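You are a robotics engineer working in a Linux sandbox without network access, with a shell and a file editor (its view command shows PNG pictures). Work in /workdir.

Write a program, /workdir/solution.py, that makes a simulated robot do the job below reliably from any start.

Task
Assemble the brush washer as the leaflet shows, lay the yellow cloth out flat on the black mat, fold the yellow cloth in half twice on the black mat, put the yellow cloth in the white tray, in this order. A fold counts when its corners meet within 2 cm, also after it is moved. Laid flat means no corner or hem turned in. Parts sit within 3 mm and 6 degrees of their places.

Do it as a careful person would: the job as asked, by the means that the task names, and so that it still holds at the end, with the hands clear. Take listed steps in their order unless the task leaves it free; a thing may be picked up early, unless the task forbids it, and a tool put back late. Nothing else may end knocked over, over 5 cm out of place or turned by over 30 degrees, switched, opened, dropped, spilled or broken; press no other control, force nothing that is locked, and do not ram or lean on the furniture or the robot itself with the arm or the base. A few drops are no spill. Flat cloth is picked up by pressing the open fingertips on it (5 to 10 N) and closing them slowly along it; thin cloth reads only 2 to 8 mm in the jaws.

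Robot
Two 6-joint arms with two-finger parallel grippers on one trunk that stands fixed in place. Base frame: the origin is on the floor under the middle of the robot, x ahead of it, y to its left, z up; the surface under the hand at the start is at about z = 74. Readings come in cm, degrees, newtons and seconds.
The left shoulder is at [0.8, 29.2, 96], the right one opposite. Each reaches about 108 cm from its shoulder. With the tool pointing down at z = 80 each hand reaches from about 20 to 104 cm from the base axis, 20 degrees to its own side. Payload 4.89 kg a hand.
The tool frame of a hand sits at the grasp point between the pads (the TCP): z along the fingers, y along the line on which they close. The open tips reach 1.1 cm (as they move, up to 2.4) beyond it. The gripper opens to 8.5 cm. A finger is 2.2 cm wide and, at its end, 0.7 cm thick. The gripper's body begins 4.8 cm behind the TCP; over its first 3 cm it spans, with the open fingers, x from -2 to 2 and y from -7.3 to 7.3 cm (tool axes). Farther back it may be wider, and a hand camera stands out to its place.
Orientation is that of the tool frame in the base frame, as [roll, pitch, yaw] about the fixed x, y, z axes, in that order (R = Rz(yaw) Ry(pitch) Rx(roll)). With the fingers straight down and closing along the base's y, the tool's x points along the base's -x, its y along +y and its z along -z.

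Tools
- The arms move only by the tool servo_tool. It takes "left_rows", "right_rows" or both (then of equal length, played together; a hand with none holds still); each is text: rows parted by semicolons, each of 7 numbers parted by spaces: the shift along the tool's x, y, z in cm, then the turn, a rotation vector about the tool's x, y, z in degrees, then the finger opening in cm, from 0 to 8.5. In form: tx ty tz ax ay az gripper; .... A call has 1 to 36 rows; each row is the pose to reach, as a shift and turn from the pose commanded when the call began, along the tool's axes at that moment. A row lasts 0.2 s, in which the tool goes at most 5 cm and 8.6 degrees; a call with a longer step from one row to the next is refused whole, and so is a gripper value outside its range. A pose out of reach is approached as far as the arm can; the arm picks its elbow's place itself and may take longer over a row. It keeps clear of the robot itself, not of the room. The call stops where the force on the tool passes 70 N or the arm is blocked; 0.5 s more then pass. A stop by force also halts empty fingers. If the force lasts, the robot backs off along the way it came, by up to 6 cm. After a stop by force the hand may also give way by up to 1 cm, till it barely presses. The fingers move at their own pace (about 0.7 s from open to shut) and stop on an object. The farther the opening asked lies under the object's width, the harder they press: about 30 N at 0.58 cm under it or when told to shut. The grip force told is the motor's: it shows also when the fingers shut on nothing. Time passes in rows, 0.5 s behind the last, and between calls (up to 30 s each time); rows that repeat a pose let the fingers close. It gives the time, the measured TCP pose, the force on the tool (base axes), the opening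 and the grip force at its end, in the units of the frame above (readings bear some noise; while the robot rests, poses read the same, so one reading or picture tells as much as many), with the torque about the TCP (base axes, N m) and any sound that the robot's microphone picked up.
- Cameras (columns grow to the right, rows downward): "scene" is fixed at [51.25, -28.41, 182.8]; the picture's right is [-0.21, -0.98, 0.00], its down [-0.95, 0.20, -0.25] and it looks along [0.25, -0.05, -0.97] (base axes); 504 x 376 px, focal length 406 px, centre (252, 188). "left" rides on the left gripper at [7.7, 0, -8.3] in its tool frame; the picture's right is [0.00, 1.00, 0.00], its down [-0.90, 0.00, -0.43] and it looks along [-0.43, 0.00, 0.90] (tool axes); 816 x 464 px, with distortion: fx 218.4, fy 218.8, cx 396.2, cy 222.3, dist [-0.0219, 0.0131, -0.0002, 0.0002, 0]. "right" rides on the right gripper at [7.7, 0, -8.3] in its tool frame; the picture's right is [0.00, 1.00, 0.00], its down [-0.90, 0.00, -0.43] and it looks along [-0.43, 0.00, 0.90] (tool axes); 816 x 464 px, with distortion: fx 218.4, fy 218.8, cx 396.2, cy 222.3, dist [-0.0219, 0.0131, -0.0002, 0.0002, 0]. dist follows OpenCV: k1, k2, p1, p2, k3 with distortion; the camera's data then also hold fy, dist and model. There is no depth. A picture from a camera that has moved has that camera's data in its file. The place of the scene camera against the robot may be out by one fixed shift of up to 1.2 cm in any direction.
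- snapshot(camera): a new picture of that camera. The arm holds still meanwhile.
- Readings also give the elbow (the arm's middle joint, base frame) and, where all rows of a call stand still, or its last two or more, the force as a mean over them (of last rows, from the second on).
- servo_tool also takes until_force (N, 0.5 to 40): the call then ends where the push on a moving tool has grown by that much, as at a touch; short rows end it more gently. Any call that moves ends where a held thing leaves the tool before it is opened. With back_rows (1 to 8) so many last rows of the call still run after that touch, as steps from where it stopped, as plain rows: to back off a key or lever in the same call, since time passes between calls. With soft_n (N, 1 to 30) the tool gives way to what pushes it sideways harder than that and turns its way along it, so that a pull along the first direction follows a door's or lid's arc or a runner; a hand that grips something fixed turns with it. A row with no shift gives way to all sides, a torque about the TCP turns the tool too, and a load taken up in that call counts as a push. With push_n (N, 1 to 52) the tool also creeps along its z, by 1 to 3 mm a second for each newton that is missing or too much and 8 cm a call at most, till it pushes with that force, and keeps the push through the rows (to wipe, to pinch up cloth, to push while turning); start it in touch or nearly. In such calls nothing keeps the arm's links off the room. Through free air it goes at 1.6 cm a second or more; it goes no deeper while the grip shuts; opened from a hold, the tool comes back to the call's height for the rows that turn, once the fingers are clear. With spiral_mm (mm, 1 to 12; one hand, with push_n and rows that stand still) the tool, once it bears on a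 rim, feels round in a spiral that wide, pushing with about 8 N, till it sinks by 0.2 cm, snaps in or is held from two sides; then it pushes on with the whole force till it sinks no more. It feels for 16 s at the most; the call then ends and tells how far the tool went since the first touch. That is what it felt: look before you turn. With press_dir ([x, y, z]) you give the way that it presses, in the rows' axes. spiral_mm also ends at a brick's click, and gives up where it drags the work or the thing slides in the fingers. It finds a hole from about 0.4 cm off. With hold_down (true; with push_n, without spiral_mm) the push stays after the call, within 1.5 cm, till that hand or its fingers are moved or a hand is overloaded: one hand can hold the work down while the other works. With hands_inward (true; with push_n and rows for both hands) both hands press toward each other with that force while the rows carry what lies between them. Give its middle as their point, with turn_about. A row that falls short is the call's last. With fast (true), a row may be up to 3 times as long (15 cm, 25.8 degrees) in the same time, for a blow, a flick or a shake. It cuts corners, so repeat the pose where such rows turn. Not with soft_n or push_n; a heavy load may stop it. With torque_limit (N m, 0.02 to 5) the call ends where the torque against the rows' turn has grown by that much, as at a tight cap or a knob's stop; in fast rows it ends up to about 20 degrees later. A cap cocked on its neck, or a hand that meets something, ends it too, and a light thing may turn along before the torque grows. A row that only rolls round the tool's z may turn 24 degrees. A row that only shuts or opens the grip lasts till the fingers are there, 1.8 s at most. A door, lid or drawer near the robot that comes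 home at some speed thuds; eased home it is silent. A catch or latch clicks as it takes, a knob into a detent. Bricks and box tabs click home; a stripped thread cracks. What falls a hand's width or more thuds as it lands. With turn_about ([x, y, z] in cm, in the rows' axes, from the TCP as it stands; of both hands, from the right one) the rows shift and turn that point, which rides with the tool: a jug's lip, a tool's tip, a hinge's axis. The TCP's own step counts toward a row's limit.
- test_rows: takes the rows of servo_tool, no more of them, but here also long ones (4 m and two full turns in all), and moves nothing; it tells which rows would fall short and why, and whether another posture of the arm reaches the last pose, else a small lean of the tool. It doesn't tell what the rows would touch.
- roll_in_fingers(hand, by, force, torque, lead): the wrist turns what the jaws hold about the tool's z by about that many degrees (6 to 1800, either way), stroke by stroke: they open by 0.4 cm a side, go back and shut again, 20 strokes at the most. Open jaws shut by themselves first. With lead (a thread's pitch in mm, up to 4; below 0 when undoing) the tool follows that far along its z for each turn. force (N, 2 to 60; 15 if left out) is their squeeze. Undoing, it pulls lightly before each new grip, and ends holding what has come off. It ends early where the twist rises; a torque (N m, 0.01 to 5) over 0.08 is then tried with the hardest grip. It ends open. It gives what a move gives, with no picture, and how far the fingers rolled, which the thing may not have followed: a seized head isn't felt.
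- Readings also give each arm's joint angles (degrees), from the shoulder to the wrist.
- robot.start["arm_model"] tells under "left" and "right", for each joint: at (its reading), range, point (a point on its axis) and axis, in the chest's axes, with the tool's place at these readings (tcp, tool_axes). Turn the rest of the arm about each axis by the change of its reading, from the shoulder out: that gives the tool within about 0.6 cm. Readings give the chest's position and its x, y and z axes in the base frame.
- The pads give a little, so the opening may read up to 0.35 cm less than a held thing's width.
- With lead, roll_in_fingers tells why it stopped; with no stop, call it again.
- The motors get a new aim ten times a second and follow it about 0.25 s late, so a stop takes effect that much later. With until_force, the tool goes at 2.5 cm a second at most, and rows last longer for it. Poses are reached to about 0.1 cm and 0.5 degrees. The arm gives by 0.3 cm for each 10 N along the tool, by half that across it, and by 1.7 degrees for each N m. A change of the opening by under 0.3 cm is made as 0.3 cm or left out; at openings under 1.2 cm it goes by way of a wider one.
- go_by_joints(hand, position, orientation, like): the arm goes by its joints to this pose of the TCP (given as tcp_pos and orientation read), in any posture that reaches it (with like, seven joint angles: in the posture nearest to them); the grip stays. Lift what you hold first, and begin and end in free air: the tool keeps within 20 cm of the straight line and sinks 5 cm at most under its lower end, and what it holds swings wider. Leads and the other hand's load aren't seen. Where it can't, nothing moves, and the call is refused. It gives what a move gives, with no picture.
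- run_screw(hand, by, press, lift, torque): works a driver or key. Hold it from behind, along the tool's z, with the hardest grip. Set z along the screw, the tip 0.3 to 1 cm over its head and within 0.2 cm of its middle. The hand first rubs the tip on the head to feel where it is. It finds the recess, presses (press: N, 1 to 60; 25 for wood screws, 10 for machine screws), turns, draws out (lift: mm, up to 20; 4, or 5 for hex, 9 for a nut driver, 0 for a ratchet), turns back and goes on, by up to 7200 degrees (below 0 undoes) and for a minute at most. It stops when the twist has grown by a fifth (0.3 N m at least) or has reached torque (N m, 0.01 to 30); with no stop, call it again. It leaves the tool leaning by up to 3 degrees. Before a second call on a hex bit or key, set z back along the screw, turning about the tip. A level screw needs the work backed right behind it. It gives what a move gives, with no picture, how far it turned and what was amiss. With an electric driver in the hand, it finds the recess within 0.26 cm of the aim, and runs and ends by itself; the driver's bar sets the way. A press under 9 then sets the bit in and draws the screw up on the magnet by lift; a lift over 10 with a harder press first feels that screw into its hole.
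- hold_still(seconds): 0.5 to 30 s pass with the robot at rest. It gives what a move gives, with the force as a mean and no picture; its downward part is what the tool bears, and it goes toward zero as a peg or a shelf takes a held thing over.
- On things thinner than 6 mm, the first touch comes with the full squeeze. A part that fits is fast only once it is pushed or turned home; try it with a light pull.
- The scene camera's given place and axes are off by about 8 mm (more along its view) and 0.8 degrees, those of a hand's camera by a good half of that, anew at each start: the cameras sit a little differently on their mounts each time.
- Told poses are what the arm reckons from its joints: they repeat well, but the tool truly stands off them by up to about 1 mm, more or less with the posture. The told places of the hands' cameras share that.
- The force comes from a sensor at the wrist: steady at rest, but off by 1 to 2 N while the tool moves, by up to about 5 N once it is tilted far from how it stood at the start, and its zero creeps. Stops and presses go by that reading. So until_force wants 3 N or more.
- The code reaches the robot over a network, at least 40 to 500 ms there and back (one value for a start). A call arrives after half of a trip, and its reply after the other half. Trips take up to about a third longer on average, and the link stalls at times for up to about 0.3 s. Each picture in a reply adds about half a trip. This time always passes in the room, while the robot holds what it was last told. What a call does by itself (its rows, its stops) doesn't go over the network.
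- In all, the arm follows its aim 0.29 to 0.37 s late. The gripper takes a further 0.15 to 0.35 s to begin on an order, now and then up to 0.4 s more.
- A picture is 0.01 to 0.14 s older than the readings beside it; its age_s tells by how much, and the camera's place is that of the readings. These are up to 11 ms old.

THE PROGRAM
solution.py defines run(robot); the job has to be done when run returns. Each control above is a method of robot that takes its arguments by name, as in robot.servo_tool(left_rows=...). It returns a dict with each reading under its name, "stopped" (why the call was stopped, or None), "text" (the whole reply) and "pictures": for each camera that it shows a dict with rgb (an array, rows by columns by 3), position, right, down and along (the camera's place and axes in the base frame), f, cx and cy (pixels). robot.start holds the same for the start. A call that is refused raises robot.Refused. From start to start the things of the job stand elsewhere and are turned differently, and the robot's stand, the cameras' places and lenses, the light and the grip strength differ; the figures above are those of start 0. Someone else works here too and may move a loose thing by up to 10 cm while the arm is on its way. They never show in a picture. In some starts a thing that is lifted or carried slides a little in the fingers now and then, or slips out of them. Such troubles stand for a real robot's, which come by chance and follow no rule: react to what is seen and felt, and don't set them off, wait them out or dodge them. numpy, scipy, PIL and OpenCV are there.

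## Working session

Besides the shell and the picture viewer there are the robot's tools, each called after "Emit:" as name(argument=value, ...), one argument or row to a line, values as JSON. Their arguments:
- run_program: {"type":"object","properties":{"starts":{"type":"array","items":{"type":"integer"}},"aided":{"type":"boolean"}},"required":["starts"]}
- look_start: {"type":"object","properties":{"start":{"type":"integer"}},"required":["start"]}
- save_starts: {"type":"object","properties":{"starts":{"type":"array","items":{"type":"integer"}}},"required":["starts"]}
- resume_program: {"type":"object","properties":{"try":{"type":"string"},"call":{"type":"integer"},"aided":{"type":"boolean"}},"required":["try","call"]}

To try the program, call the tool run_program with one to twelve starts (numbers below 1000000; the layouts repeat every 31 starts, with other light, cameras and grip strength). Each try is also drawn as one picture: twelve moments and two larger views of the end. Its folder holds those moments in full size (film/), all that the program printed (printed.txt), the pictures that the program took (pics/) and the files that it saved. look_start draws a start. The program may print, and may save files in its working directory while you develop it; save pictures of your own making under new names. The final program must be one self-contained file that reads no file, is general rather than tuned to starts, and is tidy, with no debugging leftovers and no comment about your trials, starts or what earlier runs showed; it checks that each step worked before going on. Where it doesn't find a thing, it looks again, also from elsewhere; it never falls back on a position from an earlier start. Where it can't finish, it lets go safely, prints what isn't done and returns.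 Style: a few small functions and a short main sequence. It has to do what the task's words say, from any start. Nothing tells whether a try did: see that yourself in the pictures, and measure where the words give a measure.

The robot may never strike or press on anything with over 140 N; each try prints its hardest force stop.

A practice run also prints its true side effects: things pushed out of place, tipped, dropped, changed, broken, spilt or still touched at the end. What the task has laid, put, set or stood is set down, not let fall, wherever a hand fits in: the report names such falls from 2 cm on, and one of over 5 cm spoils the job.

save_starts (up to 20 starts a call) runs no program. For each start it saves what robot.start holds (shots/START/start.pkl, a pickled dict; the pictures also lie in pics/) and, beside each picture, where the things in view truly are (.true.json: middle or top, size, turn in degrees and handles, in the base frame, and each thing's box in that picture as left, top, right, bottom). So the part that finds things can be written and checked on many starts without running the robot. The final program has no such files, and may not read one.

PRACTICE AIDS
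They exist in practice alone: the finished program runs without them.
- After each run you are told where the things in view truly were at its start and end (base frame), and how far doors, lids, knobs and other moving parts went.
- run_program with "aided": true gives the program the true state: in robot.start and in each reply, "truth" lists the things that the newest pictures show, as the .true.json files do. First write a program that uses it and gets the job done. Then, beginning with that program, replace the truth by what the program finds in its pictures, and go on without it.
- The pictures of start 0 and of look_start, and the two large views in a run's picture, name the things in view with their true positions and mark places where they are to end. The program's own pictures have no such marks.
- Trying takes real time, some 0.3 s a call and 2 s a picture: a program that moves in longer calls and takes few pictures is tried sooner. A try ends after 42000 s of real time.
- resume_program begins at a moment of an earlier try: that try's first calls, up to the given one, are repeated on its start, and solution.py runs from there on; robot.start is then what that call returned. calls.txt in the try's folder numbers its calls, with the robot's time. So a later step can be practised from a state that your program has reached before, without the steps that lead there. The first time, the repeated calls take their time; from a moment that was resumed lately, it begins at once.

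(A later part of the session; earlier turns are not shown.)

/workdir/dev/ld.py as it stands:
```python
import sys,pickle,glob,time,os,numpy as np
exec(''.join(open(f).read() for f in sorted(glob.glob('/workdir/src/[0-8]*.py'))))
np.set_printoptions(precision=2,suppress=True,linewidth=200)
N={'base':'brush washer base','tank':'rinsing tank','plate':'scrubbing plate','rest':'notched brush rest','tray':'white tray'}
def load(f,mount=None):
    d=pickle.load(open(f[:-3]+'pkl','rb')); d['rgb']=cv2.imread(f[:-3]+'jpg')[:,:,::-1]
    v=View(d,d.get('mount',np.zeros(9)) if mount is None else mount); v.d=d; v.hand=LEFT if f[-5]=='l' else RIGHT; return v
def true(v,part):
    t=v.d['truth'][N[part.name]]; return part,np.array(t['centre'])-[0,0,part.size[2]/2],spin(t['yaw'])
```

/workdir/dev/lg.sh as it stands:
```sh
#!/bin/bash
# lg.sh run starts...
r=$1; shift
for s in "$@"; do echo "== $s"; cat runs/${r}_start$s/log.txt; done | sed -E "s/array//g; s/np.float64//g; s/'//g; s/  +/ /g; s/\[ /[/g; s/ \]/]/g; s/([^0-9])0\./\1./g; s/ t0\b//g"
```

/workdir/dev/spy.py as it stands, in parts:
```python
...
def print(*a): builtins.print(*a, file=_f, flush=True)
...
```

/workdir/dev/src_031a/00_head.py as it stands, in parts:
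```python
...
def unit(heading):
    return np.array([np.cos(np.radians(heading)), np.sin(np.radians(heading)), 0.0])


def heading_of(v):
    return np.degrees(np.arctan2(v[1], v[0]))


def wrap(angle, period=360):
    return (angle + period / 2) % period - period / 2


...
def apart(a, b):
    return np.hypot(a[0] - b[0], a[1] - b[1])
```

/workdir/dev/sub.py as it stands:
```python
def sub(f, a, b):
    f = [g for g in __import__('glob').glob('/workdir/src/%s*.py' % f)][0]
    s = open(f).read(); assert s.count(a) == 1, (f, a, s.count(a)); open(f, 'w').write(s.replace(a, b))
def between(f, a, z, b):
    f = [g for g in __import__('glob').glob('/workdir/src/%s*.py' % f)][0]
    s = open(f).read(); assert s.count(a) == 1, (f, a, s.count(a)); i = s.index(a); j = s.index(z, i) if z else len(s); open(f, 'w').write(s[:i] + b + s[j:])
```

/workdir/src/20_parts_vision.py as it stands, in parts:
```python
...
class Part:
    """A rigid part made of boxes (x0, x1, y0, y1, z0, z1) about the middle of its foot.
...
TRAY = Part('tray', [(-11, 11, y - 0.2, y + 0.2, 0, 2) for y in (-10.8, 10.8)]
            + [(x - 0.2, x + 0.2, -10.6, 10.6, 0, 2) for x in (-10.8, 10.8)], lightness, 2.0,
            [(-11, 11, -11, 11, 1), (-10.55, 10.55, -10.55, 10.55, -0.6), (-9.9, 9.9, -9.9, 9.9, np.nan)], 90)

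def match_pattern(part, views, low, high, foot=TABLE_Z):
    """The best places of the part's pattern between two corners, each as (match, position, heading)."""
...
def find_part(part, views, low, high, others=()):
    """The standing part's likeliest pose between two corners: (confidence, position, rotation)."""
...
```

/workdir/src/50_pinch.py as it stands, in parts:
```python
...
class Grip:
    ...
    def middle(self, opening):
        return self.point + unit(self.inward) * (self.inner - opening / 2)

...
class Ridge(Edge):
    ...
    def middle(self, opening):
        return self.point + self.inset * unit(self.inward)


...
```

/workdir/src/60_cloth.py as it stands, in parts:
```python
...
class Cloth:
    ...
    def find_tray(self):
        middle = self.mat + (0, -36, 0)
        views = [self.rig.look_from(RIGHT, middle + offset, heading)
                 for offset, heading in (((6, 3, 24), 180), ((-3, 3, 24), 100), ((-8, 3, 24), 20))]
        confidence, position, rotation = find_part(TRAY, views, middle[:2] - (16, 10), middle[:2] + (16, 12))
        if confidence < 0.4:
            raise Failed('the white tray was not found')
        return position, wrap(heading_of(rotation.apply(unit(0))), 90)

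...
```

```bash
cd /workdir && C=100,716,0,300 python3 dev/pics.py 2 'runs/032_start59/05[89]_findtray_r.jpg' 'runs/032_start59/060_findtray_r.jpg' 'runs/032_start47/*_findtray_r.jpg$'; cat src/50_pinch.py src/40_cloth_vision.py
```

```text
# ---------------------------------------------------------------- pinching the cloth

FINGERTIP = 0.7
SOME_CLOTH, ALL_LAYERS = 0.12, 0.3


def shortfall(opening):
    """How far short of their shut length the fingers end at an opening."""
    return 0.027 * max(opening - 2.6, 0) * (opening - 0.4)


def sideways(hand, pose, spare=0):
    """The pose leaned as far as the reach asks, but only so that both fingertips stay level."""
    return suited(hand, pose, pose.heading + 180 * (unit(pose.heading) @ (pose.tip - SHOULDER[hand]) < 0), spare)


def camera_side(hand, place, closing, wish):
    """Of the two headings that close the fingers along a line, the one nearer to the wish that the wrist allows."""
    poses = [suited(hand, Pose(place, closing + turn)) for turn in (90, -90)]
    return min(poses, key=lambda pose: (abs(arm_at(hand, pose)[1]) > 165, abs(pose.heading - wish))).heading


class Grip:
    """Two fingertips set down `outer` and `inner` cm in from a corner; the inner one stays put.

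    An outer finger that starts beside the cloth stands lower, on the mat, and so pushes all layers up.
    With both fingers on the cloth, only the top layer comes.
    """
    window = 1.8

    def __init__(self, hand, point, inward, wish, outer=-1, inner=3.2, layers=1, turn=0, lean=0):
        self.hand, self.inward, self.closing, self.least_lean = hand, inward, inward + turn, lean * unit(inward)
        self.inner, self.opening, self.layers = inner, inner - outer, layers
        self.rise = self.step = (0.11 + 0.06 * layers) * (outer < 0)
        self.camera = camera_side(hand, point, self.closing, wish)
        self.set_at(point)

    def set_at(self, point):
        self.point = point
        self.lean = sideways(self.hand, Pose(self.middle(0) + 2 * UP, self.camera, self.least_lean)).lean

    def middle(self, opening):
        return self.point + unit(self.inward) * (self.inner - opening / 2)

    def pose(self, opening, height=0):
        slope = self.rise / (max(opening, 2) + FINGERTIP)
        z = MAT_Z + self.layers * LAYER - slope * (opening + FINGERTIP) / 2 - shortfall(opening) + height
        return Pose(at_height(self.middle(max(opening, 0.4)), z), self.camera,
                    self.lean + np.degrees(slope) * unit(self.closing), opening)

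    def aim(self, view):
        """Correct the grip's point from a close view."""
        points = silhouette(view, self.point, 8, MAT_Z + 0.7 * self.layers * LAYER)
        along, across = (abs((points - self.point) @ unit(self.inward + turn)) for turn in (0, 90))
        points = points[(along < 2.5) & (across < self.window)]
        if not len(points):
            raise Failed('the cloth has moved')
        self.set_at(extreme(points, self.inward + 180))
        self.rise = self.step


class Edge(Grip):
    """A grip that is set on an edge instead of a corner."""
    window = 0.3


class Ridge(Edge):
    """Both fingertips close along an edge onto a point of it, raising a ridge across all layers of the cloth."""

    def __init__(self, hand, point, inward, wish, inset, layers=1, lean=0):
        self.inset = inset
        super().__init__(hand, point, inward, wish, 0, 4, layers, turn=90, lean=lean)

    def middle(self, opening):
        return self.point + self.inset * unit(self.inward)


def stroke(rig, grips, openings):
    """Press on the cloth and go through the openings; returns why it was stopped, if it was."""
    rows = {}
    for hand, grip in grips.items():
        height = rig.pose(hand).tip[2] - grip.pose(rig.width(hand)).tip[2]
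        rows[hand] = [grip.pose(opening, height) for opening in openings]
    return rig.play(rows, push_n=8)


def load_on(rig, grip, unloaded):
    """Which fingertip bears the press: from -1 for the outer one alone to 1 for the inner one alone."""
    force, moment = rig.wrench(grip.hand) - unloaded
    along, across = unit(grip.closing), unit(grip.closing + 90)
    offset = -(100 * moment @ across + FINGER * force @ along) / max(force[2], 3)
    return np.clip(2 * offset / (grip.opening + FINGERTIP), -1, 1)


def press(rig, grips, opening):
    """Set the open fingertips down, and tip the tools till both fingers bear."""
    rig.go({hand: grip.pose(opening, 1.0) for hand, grip in grips.items()}, settle=4)
    unloaded = {hand: rig.wrench(hand) for hand in grips}
    stroke(rig, grips, [opening] * 4)
    for change in (0.12, 0.09, 0.06, 0.03):
        stroke(rig, grips, [opening] * 3)
        loads = {grip: load_on(rig, grip, unloaded[hand]) for hand, grip in grips.items()}
        if max(map(abs, loads.values())) < 0.55:
            return
        for grip, load in loads.items():
            grip.rise = min(grip.rise + change * load, grip.step + 0.2)


def pinch_once(rig, grips):
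    """Press the open fingertips on the cloth, close them slowly along it, and lift a little."""
    opening = max(grip.opening for grip in grips.values())
    rig.travel({hand: grip.pose(opening).backed(6) for hand, grip in grips.items()})
    for hand, grip in grips.items():
        grip.aim(rig.look(hand))
    press(rig, grips, opening)
    for _ in range(3):
        if not stroke(rig, grips, [*np.arange(min(map(rig.width, grips)) - 0.4, 1.15, -0.4), 0, 0, 0]):
            break
    for _ in range(3):
        if not rig.play({hand: [grip.pose(0, height) for height in (0.7, 1.5)] for hand, grip in grips.items()}):
            break


def pinch(rig, grips):
    for _ in range(3):
        pinch_once(rig, grips)
        grips = {hand: grip for hand, grip in grips.items() if not SOME_CLOTH < rig.width(hand) < 1.5}
        if not grips:
            return
        let_go(rig, {hand: grip.closing + 180 for hand, grip in grips.items()}, 4)
    raise Failed('the cloth could not be pinched up')


def unpinch(rig, grips):
    """Set the grips down and stroke what they hold flat again."""
    rig.go({hand: grip.pose(0, 0.4) for hand, grip in grips.items()})
    stroke(rig, grips, [0] * 4)
    stroke(rig, grips, np.arange(1.3, 5, 0.4))
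    rig.go({hand: grip.pose(5).backed(6) for hand, grip in grips.items()})


def pinch_layers(rig, grips, least):
    """Pinch up the cloth, and undo it if a grip reads thinner than it should."""
    pinch_once(rig, grips)
    if not all(least < rig.width(hand) < 1.5 for hand in grips):
        unpinch(rig, grips)
        raise Failed('the fingers did not catch every layer')


def pinch_pair(rig, grips):
    """Pinch with both hands: at once if they have room, else the nearer first, which then leans aside."""
    if apart(grips[LEFT].point, grips[RIGHT].point) > 26:
        return pinch(rig, grips)
    first, second = sorted(HANDS, key=lambda hand: grips[hand].point[0])
    rig.travel({second: PARKED[second]})
    pinch(rig, {first: grips[first]})
    rig.go({first: rig.pose(first).but(lean=24 * unit(heading_of(grips[second].point - grips[first].point)))})
    pinch(rig, {second: grips[second]})


def let_go(rig, outward, widest, **push):
    """Move each outer finger outward while the inner one stays, then lift; a push strokes the cloth flat."""
    if push:
        rig.play({hand: [rig.pose(hand)] * 2 for hand in outward}, **push)
    rows = {}
    for hand, heading in outward.items():
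        now, width = rig.pose(hand), max(rig.width(hand), 0.3)
        _, side, down = now.rotation.as_matrix().T
        side = side * np.sign(side @ unit(heading))
        rows[hand] = [now.moved(side * (opening - width) / 2 + down * shortfall(opening)).but(opening=opening)
                      for opening in np.linspace(1.3, widest, int(2 * widest) - 1)]
    rig.play(rows, **push)
    rig.go(*({hand: rig.pose(hand).moved(z * UP) for hand in outward} for z in (0.3, 6)), step=2)


def poise(rig, place, height, line, opening=0.0, bias=0.0):
    """Bring the right hand over a place, its fingers one behind the other along a line; returns its pose."""
    pose = Pose(at_height(place, MAT_Z + height), camera_side(RIGHT, place, line, 180), bias * unit(line), opening)
    rig.travel({RIGHT: sideways(RIGHT, pose, 3)})
    return rig.pose(RIGHT)


def iron(rig, start, outward):
    """Hold the cloth down with one finger and stroke it flat with the other, which is set a little higher."""
    pose = poise(rig, start, 1.4, outward, 1.3, 2.6)
    rig.play({RIGHT: [pose] * 4}, push_n=5)
    let_go(rig, {RIGHT: outward}, 8.3, push_n=5)


def unroll(rig, corner, outward):
    """Flatten a corner that is bent down: press on the bend, and draw it inward while the mat holds the tip."""
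    out = unit(outward)
    pose = poise(rig, corner - 1.3 * out, 2.4, outward)
    rig.go({RIGHT: pose.moved(-0.8 * UP)}, {RIGHT: pose.moved(-2 * UP - 1.2 * out)}, step=0.2)
    rig.play({RIGHT: [rig.pose(RIGHT).moved(max(way, 0) * out) for way in np.linspace(-1, 1, 9)]}, push_n=5)
    rig.go({RIGHT: rig.pose(RIGHT).moved(4 * UP)}, step=1)


def pat(rig, corner, outward):
    """Press a raised corner down."""
    pose = poise(rig, corner - 1.4 * unit(outward), 3, outward)
    rig.play({RIGHT: [pose] * 16}, push_n=5)
    rig.go({RIGHT: rig.pose(RIGHT).moved(4 * UP)}, step=1)


def tap(rig, point, outward, depth):
    """Push the shut fingers along the mat against an edge, so that the layers that stand out slide in."""
    pose = poise(rig, point + 2.2 * unit(outward), 0.6, outward)
    rig.go({RIGHT: pose.moved(-1.2 * UP)}, step=0.15, until_force=3)
    pose = rig.pose(RIGHT).moved(0.1 * UP)
    rig.go(*({RIGHT: pose.moved(-way * unit(outward))} for way in (0, 1.5 + depth, 1.5 + depth, 0)), step=0.4)


# ---------------------------------------------------------------- seeing the cloth

CLOTH, LAYER = 29.3, 0.22


def silhouette(view, centre, reach, z=MAT_Z + 0.15):
    """The outline of the largest yellow patch near a place, as points on the plane at height z."""
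    plan = Plan(centre[:2] - reach, centre[:2] + reach, z, reach / 170)
    rgb, seen = plan.draw(view)
    red, green, blue = np.moveaxis(rgb, -1, 0)
    strength = (green - blue) * (seen & (green > 0.58 * red) & (blue < 0.62 * green))
    yellow = strength > np.maximum(0.45 * cv2.dilate(strength, np.ones((7, 7))), 14)
    patches = cv2.findContours(cv2.morphologyEx(yellow.astype(np.uint8), cv2.MORPH_OPEN, np.ones((2, 2))),
                               cv2.RETR_EXTERNAL, cv2.CHAIN_APPROX_NONE)[0]
    patch = max(patches, key=cv2.contourArea, default=None)
    if patch is None or cv2.contourArea(patch) * plan.cell ** 2 < 2:
        raise Failed('the cloth is not in sight')
    return plan.points[patch[:, 0, 1], patch[:, 0, 0]]


def extreme(points, heading):
    """The point of an outline that lies farthest toward a heading."""
    ahead = points @ unit(heading)
    tip = points[ahead > ahead.max() - 0.25].mean(0)
    return tip + (ahead.max() - tip @ unit(heading)) * unit(heading)


def straight_edge(points, start, end):
    """The line that fits the middle of the outline between two of its points, as (a, b, c) of ax + by + c = 0."""
    along = unit(heading_of(end - start))
    share = (points - start) @ along / max(apart(start, end), 1)
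    middle = points[(abs(share - 0.5) < 0.36) & (abs((points - start) @ np.cross(UP, along)) < 3), :2]
    if len(middle) < 5:
        middle = np.array([start, end + 0.1 * along])[:, :2]
    dx, dy, x, y = cv2.fitLine(middle.astype(np.float32), cv2.DIST_HUBER, 0.1, 0.01, 0.01).ravel()
    return np.array([dy, -dx, dx * y - dy * x])


class Shape:
    """The cloth from above: its `tips`, and the `corners` where its straight edges would meet.

    Both run near left, near right, far right, far left; side k runs from corner k to the next.
    """

    def __init__(self, points):
        flat = points[:, :2].astype(np.float32)
        self.points, self.share = points, cv2.contourArea(flat) / CLOTH ** 2
        self.turn = wrap(cv2.minAreaRect(flat)[2], 90)
        self.outward = self.turn + np.array([135, 225, 315, 45])
        self.tips = np.array([extreme(points, heading) for heading in self.outward])
        edges = np.array([straight_edge(points, self.tips[k], self.tips[(k + 1) % 4]) for k in range(4)])
        self.corners = np.array([at_height(c / (c[2] + 1e-9), points[0, 2]) for c in np.cross(np.roll(edges, 1, 0), edges)])
        self.sides = np.linalg.norm(self.corners - np.roll(self.corners, -1, 0), axis=1)
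        self.missing = np.array([(c - t) @ unit(h) for c, t, h in zip(self.corners, self.tips, self.outward)])

    def beside(self, corner, distance, outward):
        """The outermost point of the side that faces outward, over a finger's width, at a distance from a corner."""
        along = unit(outward + 90) * np.sign(wrap(outward - self.outward[corner]))
        start = self.corners[corner] + distance * along
        edge = self.points[abs((self.points - start) @ along) < 1.1]
        return start + ((edge - start) @ unit(outward)).max() * unit(outward)

    def is_whole(self):
        return self.share > 0.95 and self.sides.min() > CLOTH - 1.3

    def is_folded(self, folds, leeway=0.0):
        """Whether no layer stands out from the outline that so many folds leave."""
        longest = (CLOTH + 1.6 if folds == 1 else CLOTH / 2 + 1.4, CLOTH / 2 + (1.1 if folds == 1 else 1.4))
        return 0.94 - leeway / 10 < self.share * 2 ** folds < 1.16 + leeway / 10 and (self.sides < np.tile(longest, 2) + leeway).all()


def hem_of(view, point, axis):
    """For a strip that has a ridge along an axis: where its hems cross the axis, and how much length the ridge takes."""
    offsets = silhouette(view, point, 19, MAT_Z + 2 * LAYER) - point
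    along, across = offsets @ unit(axis), offsets @ unit(axis + 90)
    hems = np.median([0, *along[(along < 3) & (abs(abs(across) - 5.5) < 1)]])
    ends = across[abs(along - hems - 3.5) < 0.5]
    return point + hems * unit(axis), CLOTH - (np.ptp(ends) if len(ends) else 0)
```

View /workdir/viz/a.png

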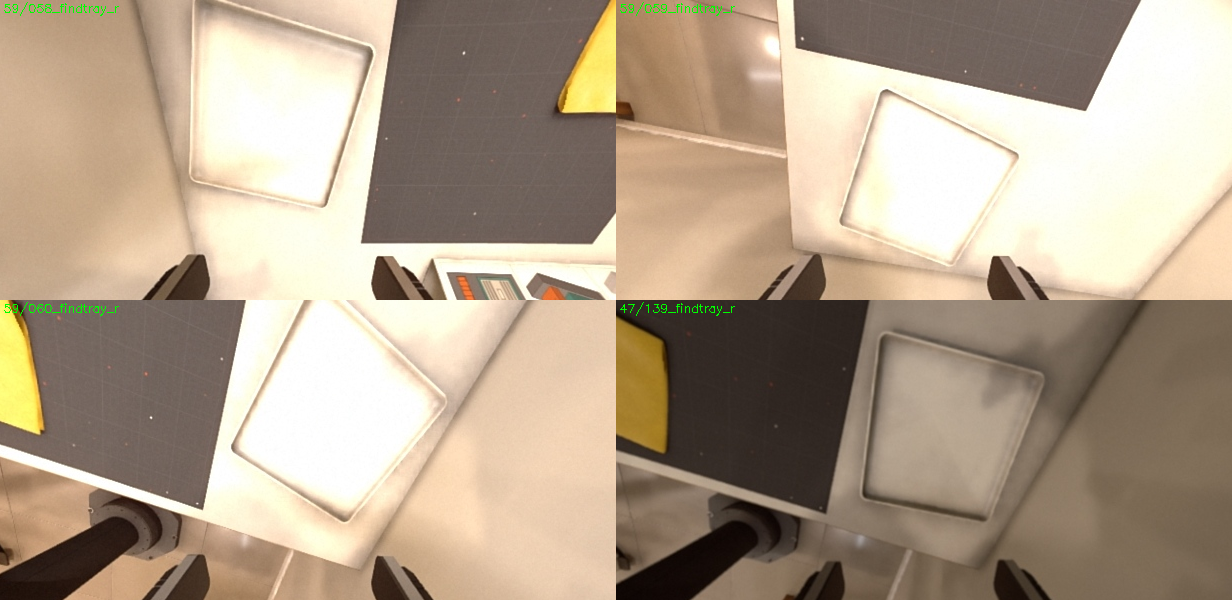

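```bash
cd /workdir && cat > dev/t_tray3.py <<'E'
exec(open('/workdir/dev/ld.py').read())
from multiprocessing import Pool
BOX=[(-11, 11, y - 0.2, y + 0.2, 0, 2) for y in (-10.8, 10.8)]+ [(x - 0.2, x + 0.2, -10.6, 10.6, 0, 2) for x in (-10.8, 10.8)]
def sq(*a): return [(-r,r,-r,r,v) for r,v in a]
V=[TRAY,Part('tray',BOX,ribbing,2.0,sq((12.6,0),(11.3,1),(10.1,0),(8.5,np.nan)),90),
   Part('tray',BOX,ribbing,2.0,sq((12.2,0),(11.3,1),(10.2,0.4),(9.3,0),(8,np.nan)),90)]
def one(d):
    fs=sorted(glob.glob(d+'/*_findtray_r.jpg'))
    vs=[load(f) for f in fs[:3]]
    if len(vs)<3: return
    t=None
    for v in vs: t=v.d['truth'].get('white tray',t)
    n=int(d.split('start')[1])%31
    mat=np.array([83.8 if n==23 else 78.8,-37.7 if n in (14,19,22,30) else -32.7,74.2]); middle=mat+(0,-36,0); out=[]
    for T in V:
        t0=time.time(); c,p,r=find_part(T,vs,middle[:2]-(16,10),middle[:2]+(16,12))
        m=match_pattern(T,vs,middle[:2]-(16,10),middle[:2]+(16,12))
        good=[a for a,q,_ in m if apart(q,t['centre'])<1.2]; bad=[a for a,q,_ in m if apart(q,t['centre'])>=1.2]
        out.append('| %.2f m%.2f/%.2f %s %.1f (%.1fs)'%(c,max(good,default=0),max(bad,default=0),(p-t['centre'])[:2] if p is not None else None,wrap(heading_of(r.apply(unit(0)))-t['yaw'],90) if p is not None else 0,time.time()-t0))
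    return ' '.join([d[-11:],*out])
if __name__=='__main__':
    cv2.setNumThreads(1)
    for r in Pool(4).imap(one,sorted(glob.glob('/workdir/runs/0[23]*_start*'))):
        if r: print(r)
E
nproc; python3 dev/t_tray3.py
```

```text
2
023_start10 | 0.64 m0.41/0.39 [-0.08  0.05] 0.1 (13.5s) | 0.83 m0.79/0.46 [-0.08  0.05] 0.1 (3.6s) | 0.84 m0.82/0.48 [-0.08  0.05] 0.1 (3.3s)
023_start13 | 0.60 m0.32/0.39 [-0.08  0.1 ] -0.6 (11.7s) | 0.81 m0.74/0.41 [-0.08  0.1 ] -0.6 (3.8s) | 0.82 m0.76/0.42 [-0.08  0.1 ] -0.6 (3.1s)
023_start21 | 0.70 m0.53/0.40 [ 0.05 -0.37] 0.0 (11.8s) | 0.83 m0.81/0.38 [ 0.05 -0.37] 0.0 (3.4s) | 0.85 m0.85/0.41 [ 0.05 -0.37] 0.0 (3.4s)
023_start25 | 0.61 m0.38/0.37 [ 0.02 -0.3 ] -0.1 (9.0s) | 0.80 m0.78/0.45 [ 0.05 -0.3 ] -0.1 (3.7s) | 0.82 m0.80/0.46 [ 0.05 -0.3 ] -0.1 (3.3s)
/023_start3 | 0.72 m0.57/0.45 [ 0.02 -0.32] 0.5 (13.4s) | 0.87 m0.84/0.46 [0.02 0.03] 0.5 (4.5s) | 0.89 m0.88/0.47 [0.02 0.03] 0.5 (3.5s)
/023_start6 | 0.70 m0.54/0.39 [ 0.05 -0.22] -0.0 (14.4s) | 0.86 m0.85/0.45 [ 0.05 -0.22] -0.0 (3.8s) | 0.87 m0.87/0.46 [ 0.05 -0.22] -0.0 (3.6s)
024_start24 | 0.60 m0.32/0.38 [ 0.05 -0.32] 0.4 (9.1s) | 0.79 m0.74/0.38 [ 0.05 -0.32] 0.4 (9.5s) | 0.80 m0.76/0.40 [ 0.05 -0.32] 0.4 (3.7s)
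/028_start2 | 0.70 m0.55/0.39 [ 0.57 -0.02] 0.5 (15.3s) | 0.84 m0.82/0.43 [ 0.57 -0.02] 0.5 (3.6s) | 0.85 m0.84/0.45 [ 0.52 -0.37] 0.5 (3.7s)
028_start21 | 0.70 m0.54/0.39 [-0.   -0.37] 0.0 (10.0s) | 0.83 m0.81/0.39 [-0.   -0.37] 0.0 (4.8s) | 0.85 m0.85/0.41 [-0.   -0.37] 0.0 (3.4s)
028_start25 | 0.61 m0.38/0.37 [ 0.05 -0.32] -0.1 (8.0s) | 0.82 m0.78/0.45 [ 0.02 -0.32] -0.1 (4.2s) | 0.83 m0.79/0.45 [ 0.05 -0.3 ] -0.1 (3.7s)
/028_start3 | 0.71 m0.56/0.45 [-0.   -0.35] 0.5 (13.4s) | 0.85 m0.83/0.46 [-0.   -0.35] 0.5 (3.8s) | 0.89 m0.88/0.46 [-0.   -0.02] 0.5 (4.5s)
/028_start4 | 0.59 m0.40/0.39 [0.42 0.05] -0.1 (10.9s) | 0.77 m0.76/0.41 [0.42 0.05] -0.1 (12.6s) | 0.78 m0.77/0.42 [0.42 0.05] -0.1 (10.8s)
/028_start6 | 0.70 m0.54/0.38 [ 0.05 -0.22] -0.0 (13.5s) | 0.86 m0.84/0.45 [ 0.05 -0.2 ] -0.0 (4.0s) | 0.86 m0.86/0.46 [ 0.05 -0.22] -0.0 (3.7s)
029_start10 | 0.64 m0.40/0.40 [-0.08  0.03] 0.1 (13.5s) | 0.84 m0.79/0.46 [-0.08  0.03] 0.1 (4.4s) | 0.85 m0.82/0.48 [-0.08  0.03] 0.1 (3.6s)
029_start13 | 0.60 m0.32/0.38 [-0.1   0.08] -0.6 (8.2s) | 0.80 m0.74/0.42 [-0.1   0.08] -0.6 (4.3s) | 0.82 m0.77/0.43 [-0.1   0.08] -0.6 (3.3s)
029_start14 | 0.74 m0.57/0.42 [-0.03 -0.12] 0.5 (12.7s) | 0.87 m0.84/0.54 [-0.03 -0.12] 0.5 (3.1s) | 0.88 m0.87/0.54 [-0.03 -0.12] 0.5 (3.3s)
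/029_start2 | 0.70 m0.54/0.39 [0.57 0.  ] 0.5 (13.4s) | 0.83 m0.82/0.40 [ 0.55 -0.37] 0.5 (3.4s) | 0.85 m0.84/0.43 [ 0.55 -0.37] 0.5 (3.0s)
029_start20 | 0.62 m0.32/0.39 [0.4  0.05] -0.4 (11.5s) | 0.81 m0.72/0.46 [0.02 0.08] -0.4 (3.2s) | 0.85 m0.79/0.48 [0.02 0.08] -0.4 (2.9s)
029_start24 | 0.60 m0.32/0.37 [ 0.02 -0.32] 0.6 (10.7s) | 0.80 m0.75/0.37 [ 0.02 -0.3 ] 0.6 (3.6s) | 0.82 m0.77/0.39 [ 0.02 -0.32] 0.6 (3.1s)
/029_start3 | 0.71 m0.55/0.45 [ 0.02 -0.35] 0.5 (13.1s) | 0.85 m0.84/0.45 [ 0.02 -0.35] 0.5 (3.8s) | 0.88 m0.88/0.46 [ 0.02 -0.02] 0.5 (3.4s)
/029_start4 | 0.60 m0.41/0.39 [0.02 0.  ] -0.1 (9.0s) | 0.78 m0.77/0.43 [0.4  0.05] -0.1 (10.4s) | 0.78 m0.78/0.44 [0.4  0.05] -0.1 (11.8s)
/029_start6 | 0.69 m0.53/0.38 [ 0.05 -0.22] -0.0 (13.3s) | 0.85 m0.84/0.45 [ 0.05 -0.22] -0.0 (3.6s) | 0.86 m0.87/0.46 [ 0.05 -0.22] -0.0 (3.3s)
/030_start0 | 0.61 m0.33/0.39 [ 0.15 -0.4 ] 0.4 (9.8s) | 0.83 m0.77/0.40 [ 0.15 -0.4 ] 0.4 (3.8s) | 0.83 m0.78/0.40 [ 0.15 -0.4 ] 0.4 (3.3s)
/030_start1 | 0.70 m0.53/0.38 [ 0.02 -0.4 ] 0.0 (13.6s) | 0.85 m0.83/0.44 [ 0.02 -0.4 ] 0.0 (3.5s) | 0.86 m0.85/0.46 [ 0.02 -0.4 ] 0.0 (3.2s)
030_start19 | 0.70 m0.46/0.40 [-0.05  0.03] 0.4 (12.6s) | 0.88 m0.82/0.52 [-0.05  0.03] 0.4 (3.5s) | 0.90 m0.86/0.53 [-0.05  0.03] 0.4 (3.5s)
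030_start21 | 0.70 m0.54/0.40 [ 0.05 -0.37] 0.0 (11.7s) | 0.84 m0.81/0.39 [ 0.05 -0.37] 0.0 (3.6s) | 0.85 m0.84/0.41 [ 0.05 -0.37] 0.0 (3.4s)
030_start23 | 0.74 m0.57/0.40 [ 0.1 -0.5] 0.0 (10.5s) | 0.87 m0.83/0.40 [ 0.1 -0.5] 0.0 (4.1s) | 0.89 m0.88/0.42 [ 0.1 -0.5] 0.0 (3.6s)
030_start30 | 0.65 m0.41/0.40 [0.1  0.03] 0.4 (10.8s) | 0.83 m0.78/0.36 [0.1  0.03] 0.4 (3.4s) | 0.85 m0.83/0.37 [0.1  0.03] 0.4 (3.7s)
/030_start8 | 0.68 m0.42/0.40 [0.02 0.05] -0.1 (10.6s) | 0.88 m0.81/0.48 [0.02 0.05] -0.1 (3.8s) | 0.88 m0.84/0.49 [0.02 0.05] -0.1 (3.7s)
/030_start9 | 0.64 m0.49/0.41 [ 0.32 -0.32] -0.4 (9.4s) | 0.80 m0.79/0.46 [ 0.32 -0.32] -0.4 (10.7s) | 0.81 m0.82/0.47 [ 0.32 -0.32] -0.4 (3.8s)
032_start39 | 0.67 m0.46/0.39 [-0.03 -0.45] -0.6 (9.7s) | 0.83 m0.80/0.50 [-0.03 -0.45] -0.6 (3.8s) | 0.85 m0.85/0.51 [-0.03 -0.42] -0.6 (3.8s)
032_start42 | 0.68 m0.47/0.40 [-0.18 -0.37] 0.0 (12.8s) | 0.85 m0.80/0.39 [-0.18 -0.37] 0.0 (3.5s) | 0.86 m0.83/0.41 [-0.18 -0.37] 0.0 (2.8s)
032_start43 | 0.71 m0.58/0.38 [ 0.37 -0.05] 0.0 (11.7s) | 0.84 m0.83/0.45 [ 0.37 -0.05] 0.0 (3.5s) | 0.84 m0.84/0.47 [ 0.37 -0.05] 0.0 (2.9s)
032_start46 | 0.61 m0.31/0.40 [ 0.15 -0.42] 0.4 (9.2s) | 0.83 m0.75/0.41 [ 0.15 -0.42] 0.4 (3.3s) | 0.84 m0.76/0.42 [ 0.15 -0.42] 0.4 (3.9s)
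032_start47 | 0.56 m0.32/0.37 [ 0.05 -0.2 ] -0.1 (5.9s) | 0.77 m0.74/0.40 [ 0.07 -0.27] -0.4 (10.8s) | 0.79 m0.76/0.41 [ 0.07 -0.27] -0.4 (10.9s)
032_start48 | 0.63 m0.36/0.38 [-0.05 -0.35] -0.1 (10.7s) | 0.82 m0.75/0.40 [-0.05 -0.35] -0.1 (4.3s) | 0.83 m0.78/0.41 [-0.05 -0.35] -0.1 (3.9s)
032_start49 | 0.59 m0.35/0.40 [0.4 0. ] -0.4 (10.6s) | 0.79 m0.75/0.45 [0.4 0. ] -0.4 (12.7s) | 0.81 m0.79/0.48 [0.4 0. ] -0.4 (3.4s)
032_start54 | 0.72 m0.55/0.39 [ 0.07 -0.52] 0.0 (11.0s) | 0.86 m0.83/0.41 [ 0.05 -0.5 ] 0.0 (3.9s) | 0.88 m0.86/0.42 [ 0.05 -0.5 ] 0.0 (3.9s)
032_start57 | 0.64 m0.40/0.39 [ 0.05 -0.3 ] -0.1 (11.4s) | 0.85 m0.80/0.54 [ 0.05 -0.3 ] -0.1 (3.0s) | 0.88 m0.84/0.54 [0.05 0.05] -0.1 (2.3s)
032_start58 | 0.62 m0.32/0.38 [0.05 0.08] -0.4 (8.7s) | 0.83 m0.77/0.47 [ 0.07 -0.27] -0.4 (3.2s) | 0.85 m0.80/0.49 [ 0.07 -0.27] -0.4 (2.7s)
032_start59 | 0.36 m0.00/0.40 [1.9 9. ] 0.6 (7.6s) | 0.82 m0.75/0.39 [-0.15 -0.25] -0.1 (2.7s) | 0.84 m0.79/0.39 [-0.15 -0.25] -0.1 (1.9s)
032_start60 | 0.62 m0.37/0.38 [-0.03 -0.2 ] -0.1 (7.3s) | 0.82 m0.78/0.47 [-0.  -0.2] -0.1 (2.0s) | 0.83 m0.80/0.47 [-0.  -0.2] -0.1 (1.1s)
```

```bash
cd /workdir && cp -r src dev/src_032
cat > /tmp/e.py <<'E'
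exec(open('/workdir/dev/sub.py').read())
sub('20',"""for x in (-10.8, 10.8)], lightness, 2.0,
            [(-11, 11, -11, 11, 1), (-10.55, 10.55, -10.55, 10.55, -0.6), (-9.9, 9.9, -9.9, 9.9, np.nan)], 90)""",
"""for x in (-10.8, 10.8)], fine_lines, 2.0,
            [(-r, r, -r, r, value) for r, value in ((12.2, 0), (11.3, 1), (10.2, 0.4), (9.3, 0), (8, np.nan))], 90)""")
sub('60',"if confidence < 0.4:","if confidence < 0.65:")
E
python3 /tmp/e.py && sed -i 's/ribbing/fine_lines/' src/*.py dev/t_*.py && grep -n "fine_lines" src/*.py; cat dev/r8.py dev/res.sh; cat dev/f2.sh; ls runs/032_start46/*.jpg | sed 's/.*\///' | tr '\n' ' ' | cut -c1-4000
```

```text
src/20_parts_vision.py:9:def fine_lines(rgb):
src/20_parts_vision.py:72:                       (0.8, 1.95, -2, 2, 0.45, 0.5)], fine_lines, 0.5,
src/20_parts_vision.py:81:            + [(x - 0.2, x + 0.2, -10.6, 10.6, 0, 2) for x in (-10.8, 10.8)], fine_lines, 2.0,
def side(rig, corner, outward):
    old, SPY.tag = SPY.tag, 'side'
    h = outward + 90
    rig.travel({RIGHT: Pose(at_height(corner, MAT_Z + 3) - 2 * unit(outward), h, -33 * unit(h), 8.5)}); rig.look(RIGHT); SPY.tag = old
def roll(rig, corner, outward, start=1.3, draw=1.2, back=1.0):
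    pose = poise(rig, corner - start * unit(outward), 2.4, outward)
    rig.go({RIGHT: pose.moved(-0.8 * UP)}, {RIGHT: pose.moved(-2.0 * UP - draw * unit(outward))}, step=0.2)
    now = rig.pose(RIGHT)
    rig.play({RIGHT: [now] * 4 + [now.moved(way * unit(outward)) for way in np.linspace(0, back, 5)]}, push_n=5)
    rig.go({RIGHT: rig.pose(RIGHT).moved(4 * UP)}, step=1)
def run(robot):
    s, rig, c = resumed(robot)
    shape = c.look(); side(rig, shape.corners[3], shape.outward[3])
    c.smooth(shape, [3]); shape = c.look(); side(rig, shape.corners[3], shape.outward[3])
    roll(rig, shape.corners[3], shape.outward[3]); side(rig, shape.corners[3], shape.outward[3]); shape = c.look()
    side(rig, shape.corners[1], shape.outward[1] + 180 * 0)
#!/bin/bash
# res.sh body.py : build a resume program; MOUNTS by start id taken from the given runs
python3 - "$@" <<'P'
import sys,glob,pickle,numpy as np
M={}
for r in sys.argv[2:]:
    s=int(r.split('start')[1]); m={}
    for h in('left','right'): m[h]=pickle.load(open(sorted(glob.glob('runs/%s/*_%s.pkl'%(r,h[0])))[-1],'rb'))['mount'].round(4).tolist()
    d=[pickle.load(open(f,'rb')) for f in sorted(glob.glob('runs/%s/*.pkl'%r))]
    M[s]=(m,[x['readings'][h+'_tcp_pos'] for x in d for h in ['right']])
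src=''.join(open(f).read() for f in sorted(glob.glob('src/[0-6]*.py'))+['dev/spy.py','dev/trC.py'])
src+='''
MOUNTS = %r
def resumed(robot):
    global SPY; SPY = Spy(robot); rig = Rig(SPY); p = np.array(robot.start['right_tcp_pos'])
    s = min(MOUNTS, key=lambda s: np.linalg.norm(np.array(MOUNTS[s][1]) - p, axis=1).min()); print('start', s)
    for h in HANDS:
        rig.mounts[h][:] = MOUNTS[s][0][h]
        if rig.width(h) < 1.1: rig.opening[h] = 0
    return s, rig, Cloth(rig, np.array([83.8 if s == 23 else 78.8, -37.7 if s in (14, 19, 22, 30) else -32.7, 0]))
''' % M
open('solution.py','w').write(src+open(sys.argv[1]).read())
P
#!/bin/bash
# f2.sh run starts : from the strip on
r=$1; shift; for s in "$@"; do dev/lg.sh $r $s | grep -v 'iron\|find_tray\|laid\|STOP\| pat\|tap moved\|put_down\|FAILED' | awk '/PAIRS/{f=1} f||/==|SLACK|Trying|not neat/' | sed -E 's/look open [0-9.]+ share//; s/#[0-9]+ (t[0-9]+ )?//; s/SPREAD/S/; s/pinch_once/P/; s/ \([-0-9.]+:[-0-9.]+\)//; s/PAIRS.*//; s/sides //' | cut -c1-125 | tr '\n' '|' | sed -E 's/\|( ?\.[0-9]+ \[)/\n \1/g'; echo; done
000_start_r.jpg 001_start_r.jpg 002_start_r.jpg 003_start_r.jpg 004_start_r.jpg 005_start_r.jpg 006_start_l.jpg 007_start_l.jpg 008_start_l.jpg 009_start_l.jpg 010_start_l.jpg 011_pick_r.jpg 012_inspect_l.jpg 013_inspect_l.jpg 014_pick_r.jpg 015_inspect_l.jpg 016_inspect_l.jpg 017_pick_r.jpg 018_inspect_l.jpg 019_inspect_l.jpg 020_pick_l.jpg 021_inspect_l.jpg 022_inspect_l.jpg 023_look_r.jpg 024_pinch_r.jpg 025_up_r.jpg 026_look_r.jpg 027_pinch_l.jpg 028_pinch_r.jpg 029_up_l.jpg 030_up_r.jpg 031_look_r.jpg 032_look_r.jpg 033_look_r.jpg 034_look_r.jpg 035_look_r.jpg 036_look_r.jpg 037_pinch_l.jpg 038_pinch_r.jpg 039_up_l.jpg 040_up_r.jpg 041_laid_l.jpg 042_laid_r.jpg 043_look_r.jpg 044_pinch_r.jpg 045_up_r.jpg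 046_look_r.jpg 047_pinch_r.jpg 048_up_r.jpg 049_f2_l.jpg 050_f2_l.jpg 051_f2_l.jpg 052_ridge_l.jpg 053_laid_l.jpg 054_laid_r.jpg 055_look_r.jpg 056_tapped_r.jpg 057_look_r.jpg 058_look_r.jpg 059_pinch_r.jpg 060_up_r.jpg 061_look_r.jpg 062_look_r.jpg 063_pinch_l.jpg 064_up_l.jpg 065_pinch_r.jpg 066_up_r.jpg 067_look_r.jpg 068_look_r.jpg 069_look_r.jpg 070_look_r.jpg 071_look_r.jpg 072_pinch_l.jpg 073_pinch_r.jpg 074_up_l.jpg 075_up_r.jpg 076_laid_l.jpg 077_laid_r.jpg 078_look_r.jpg 079_pinch_r.jpg 080_up_r.jpg 081_f2_l.jpg 082_f2_l.jpg 083_ridge_l.jpg 084_laid_l.jpg 085_laid_r.jpg 086_look_r.jpg 087_tapped_r.jpg 088_look_r.jpg 089_look_r.jpg 090_findtray_r.jpg 091_findtray_r.jpg 092_findtray_r.jpg 093_look_r.jpg 094_findtray_r.jpg 095_findtray_r.jpg 096_findtray_r.jpg 097_look_r.jpg 098_findtray_r.jpg 099_findtray_r.jpg 100_findtray_r.jpg 101_look_r.jpg 102_findtray_r.jpg 103_findtray_r.jpg 104_findtray_r.jpg 105_look_r.jpg 106_findtray_r.jpg 107_findtray_r.jpg 108_findtray_r.jpg 
```

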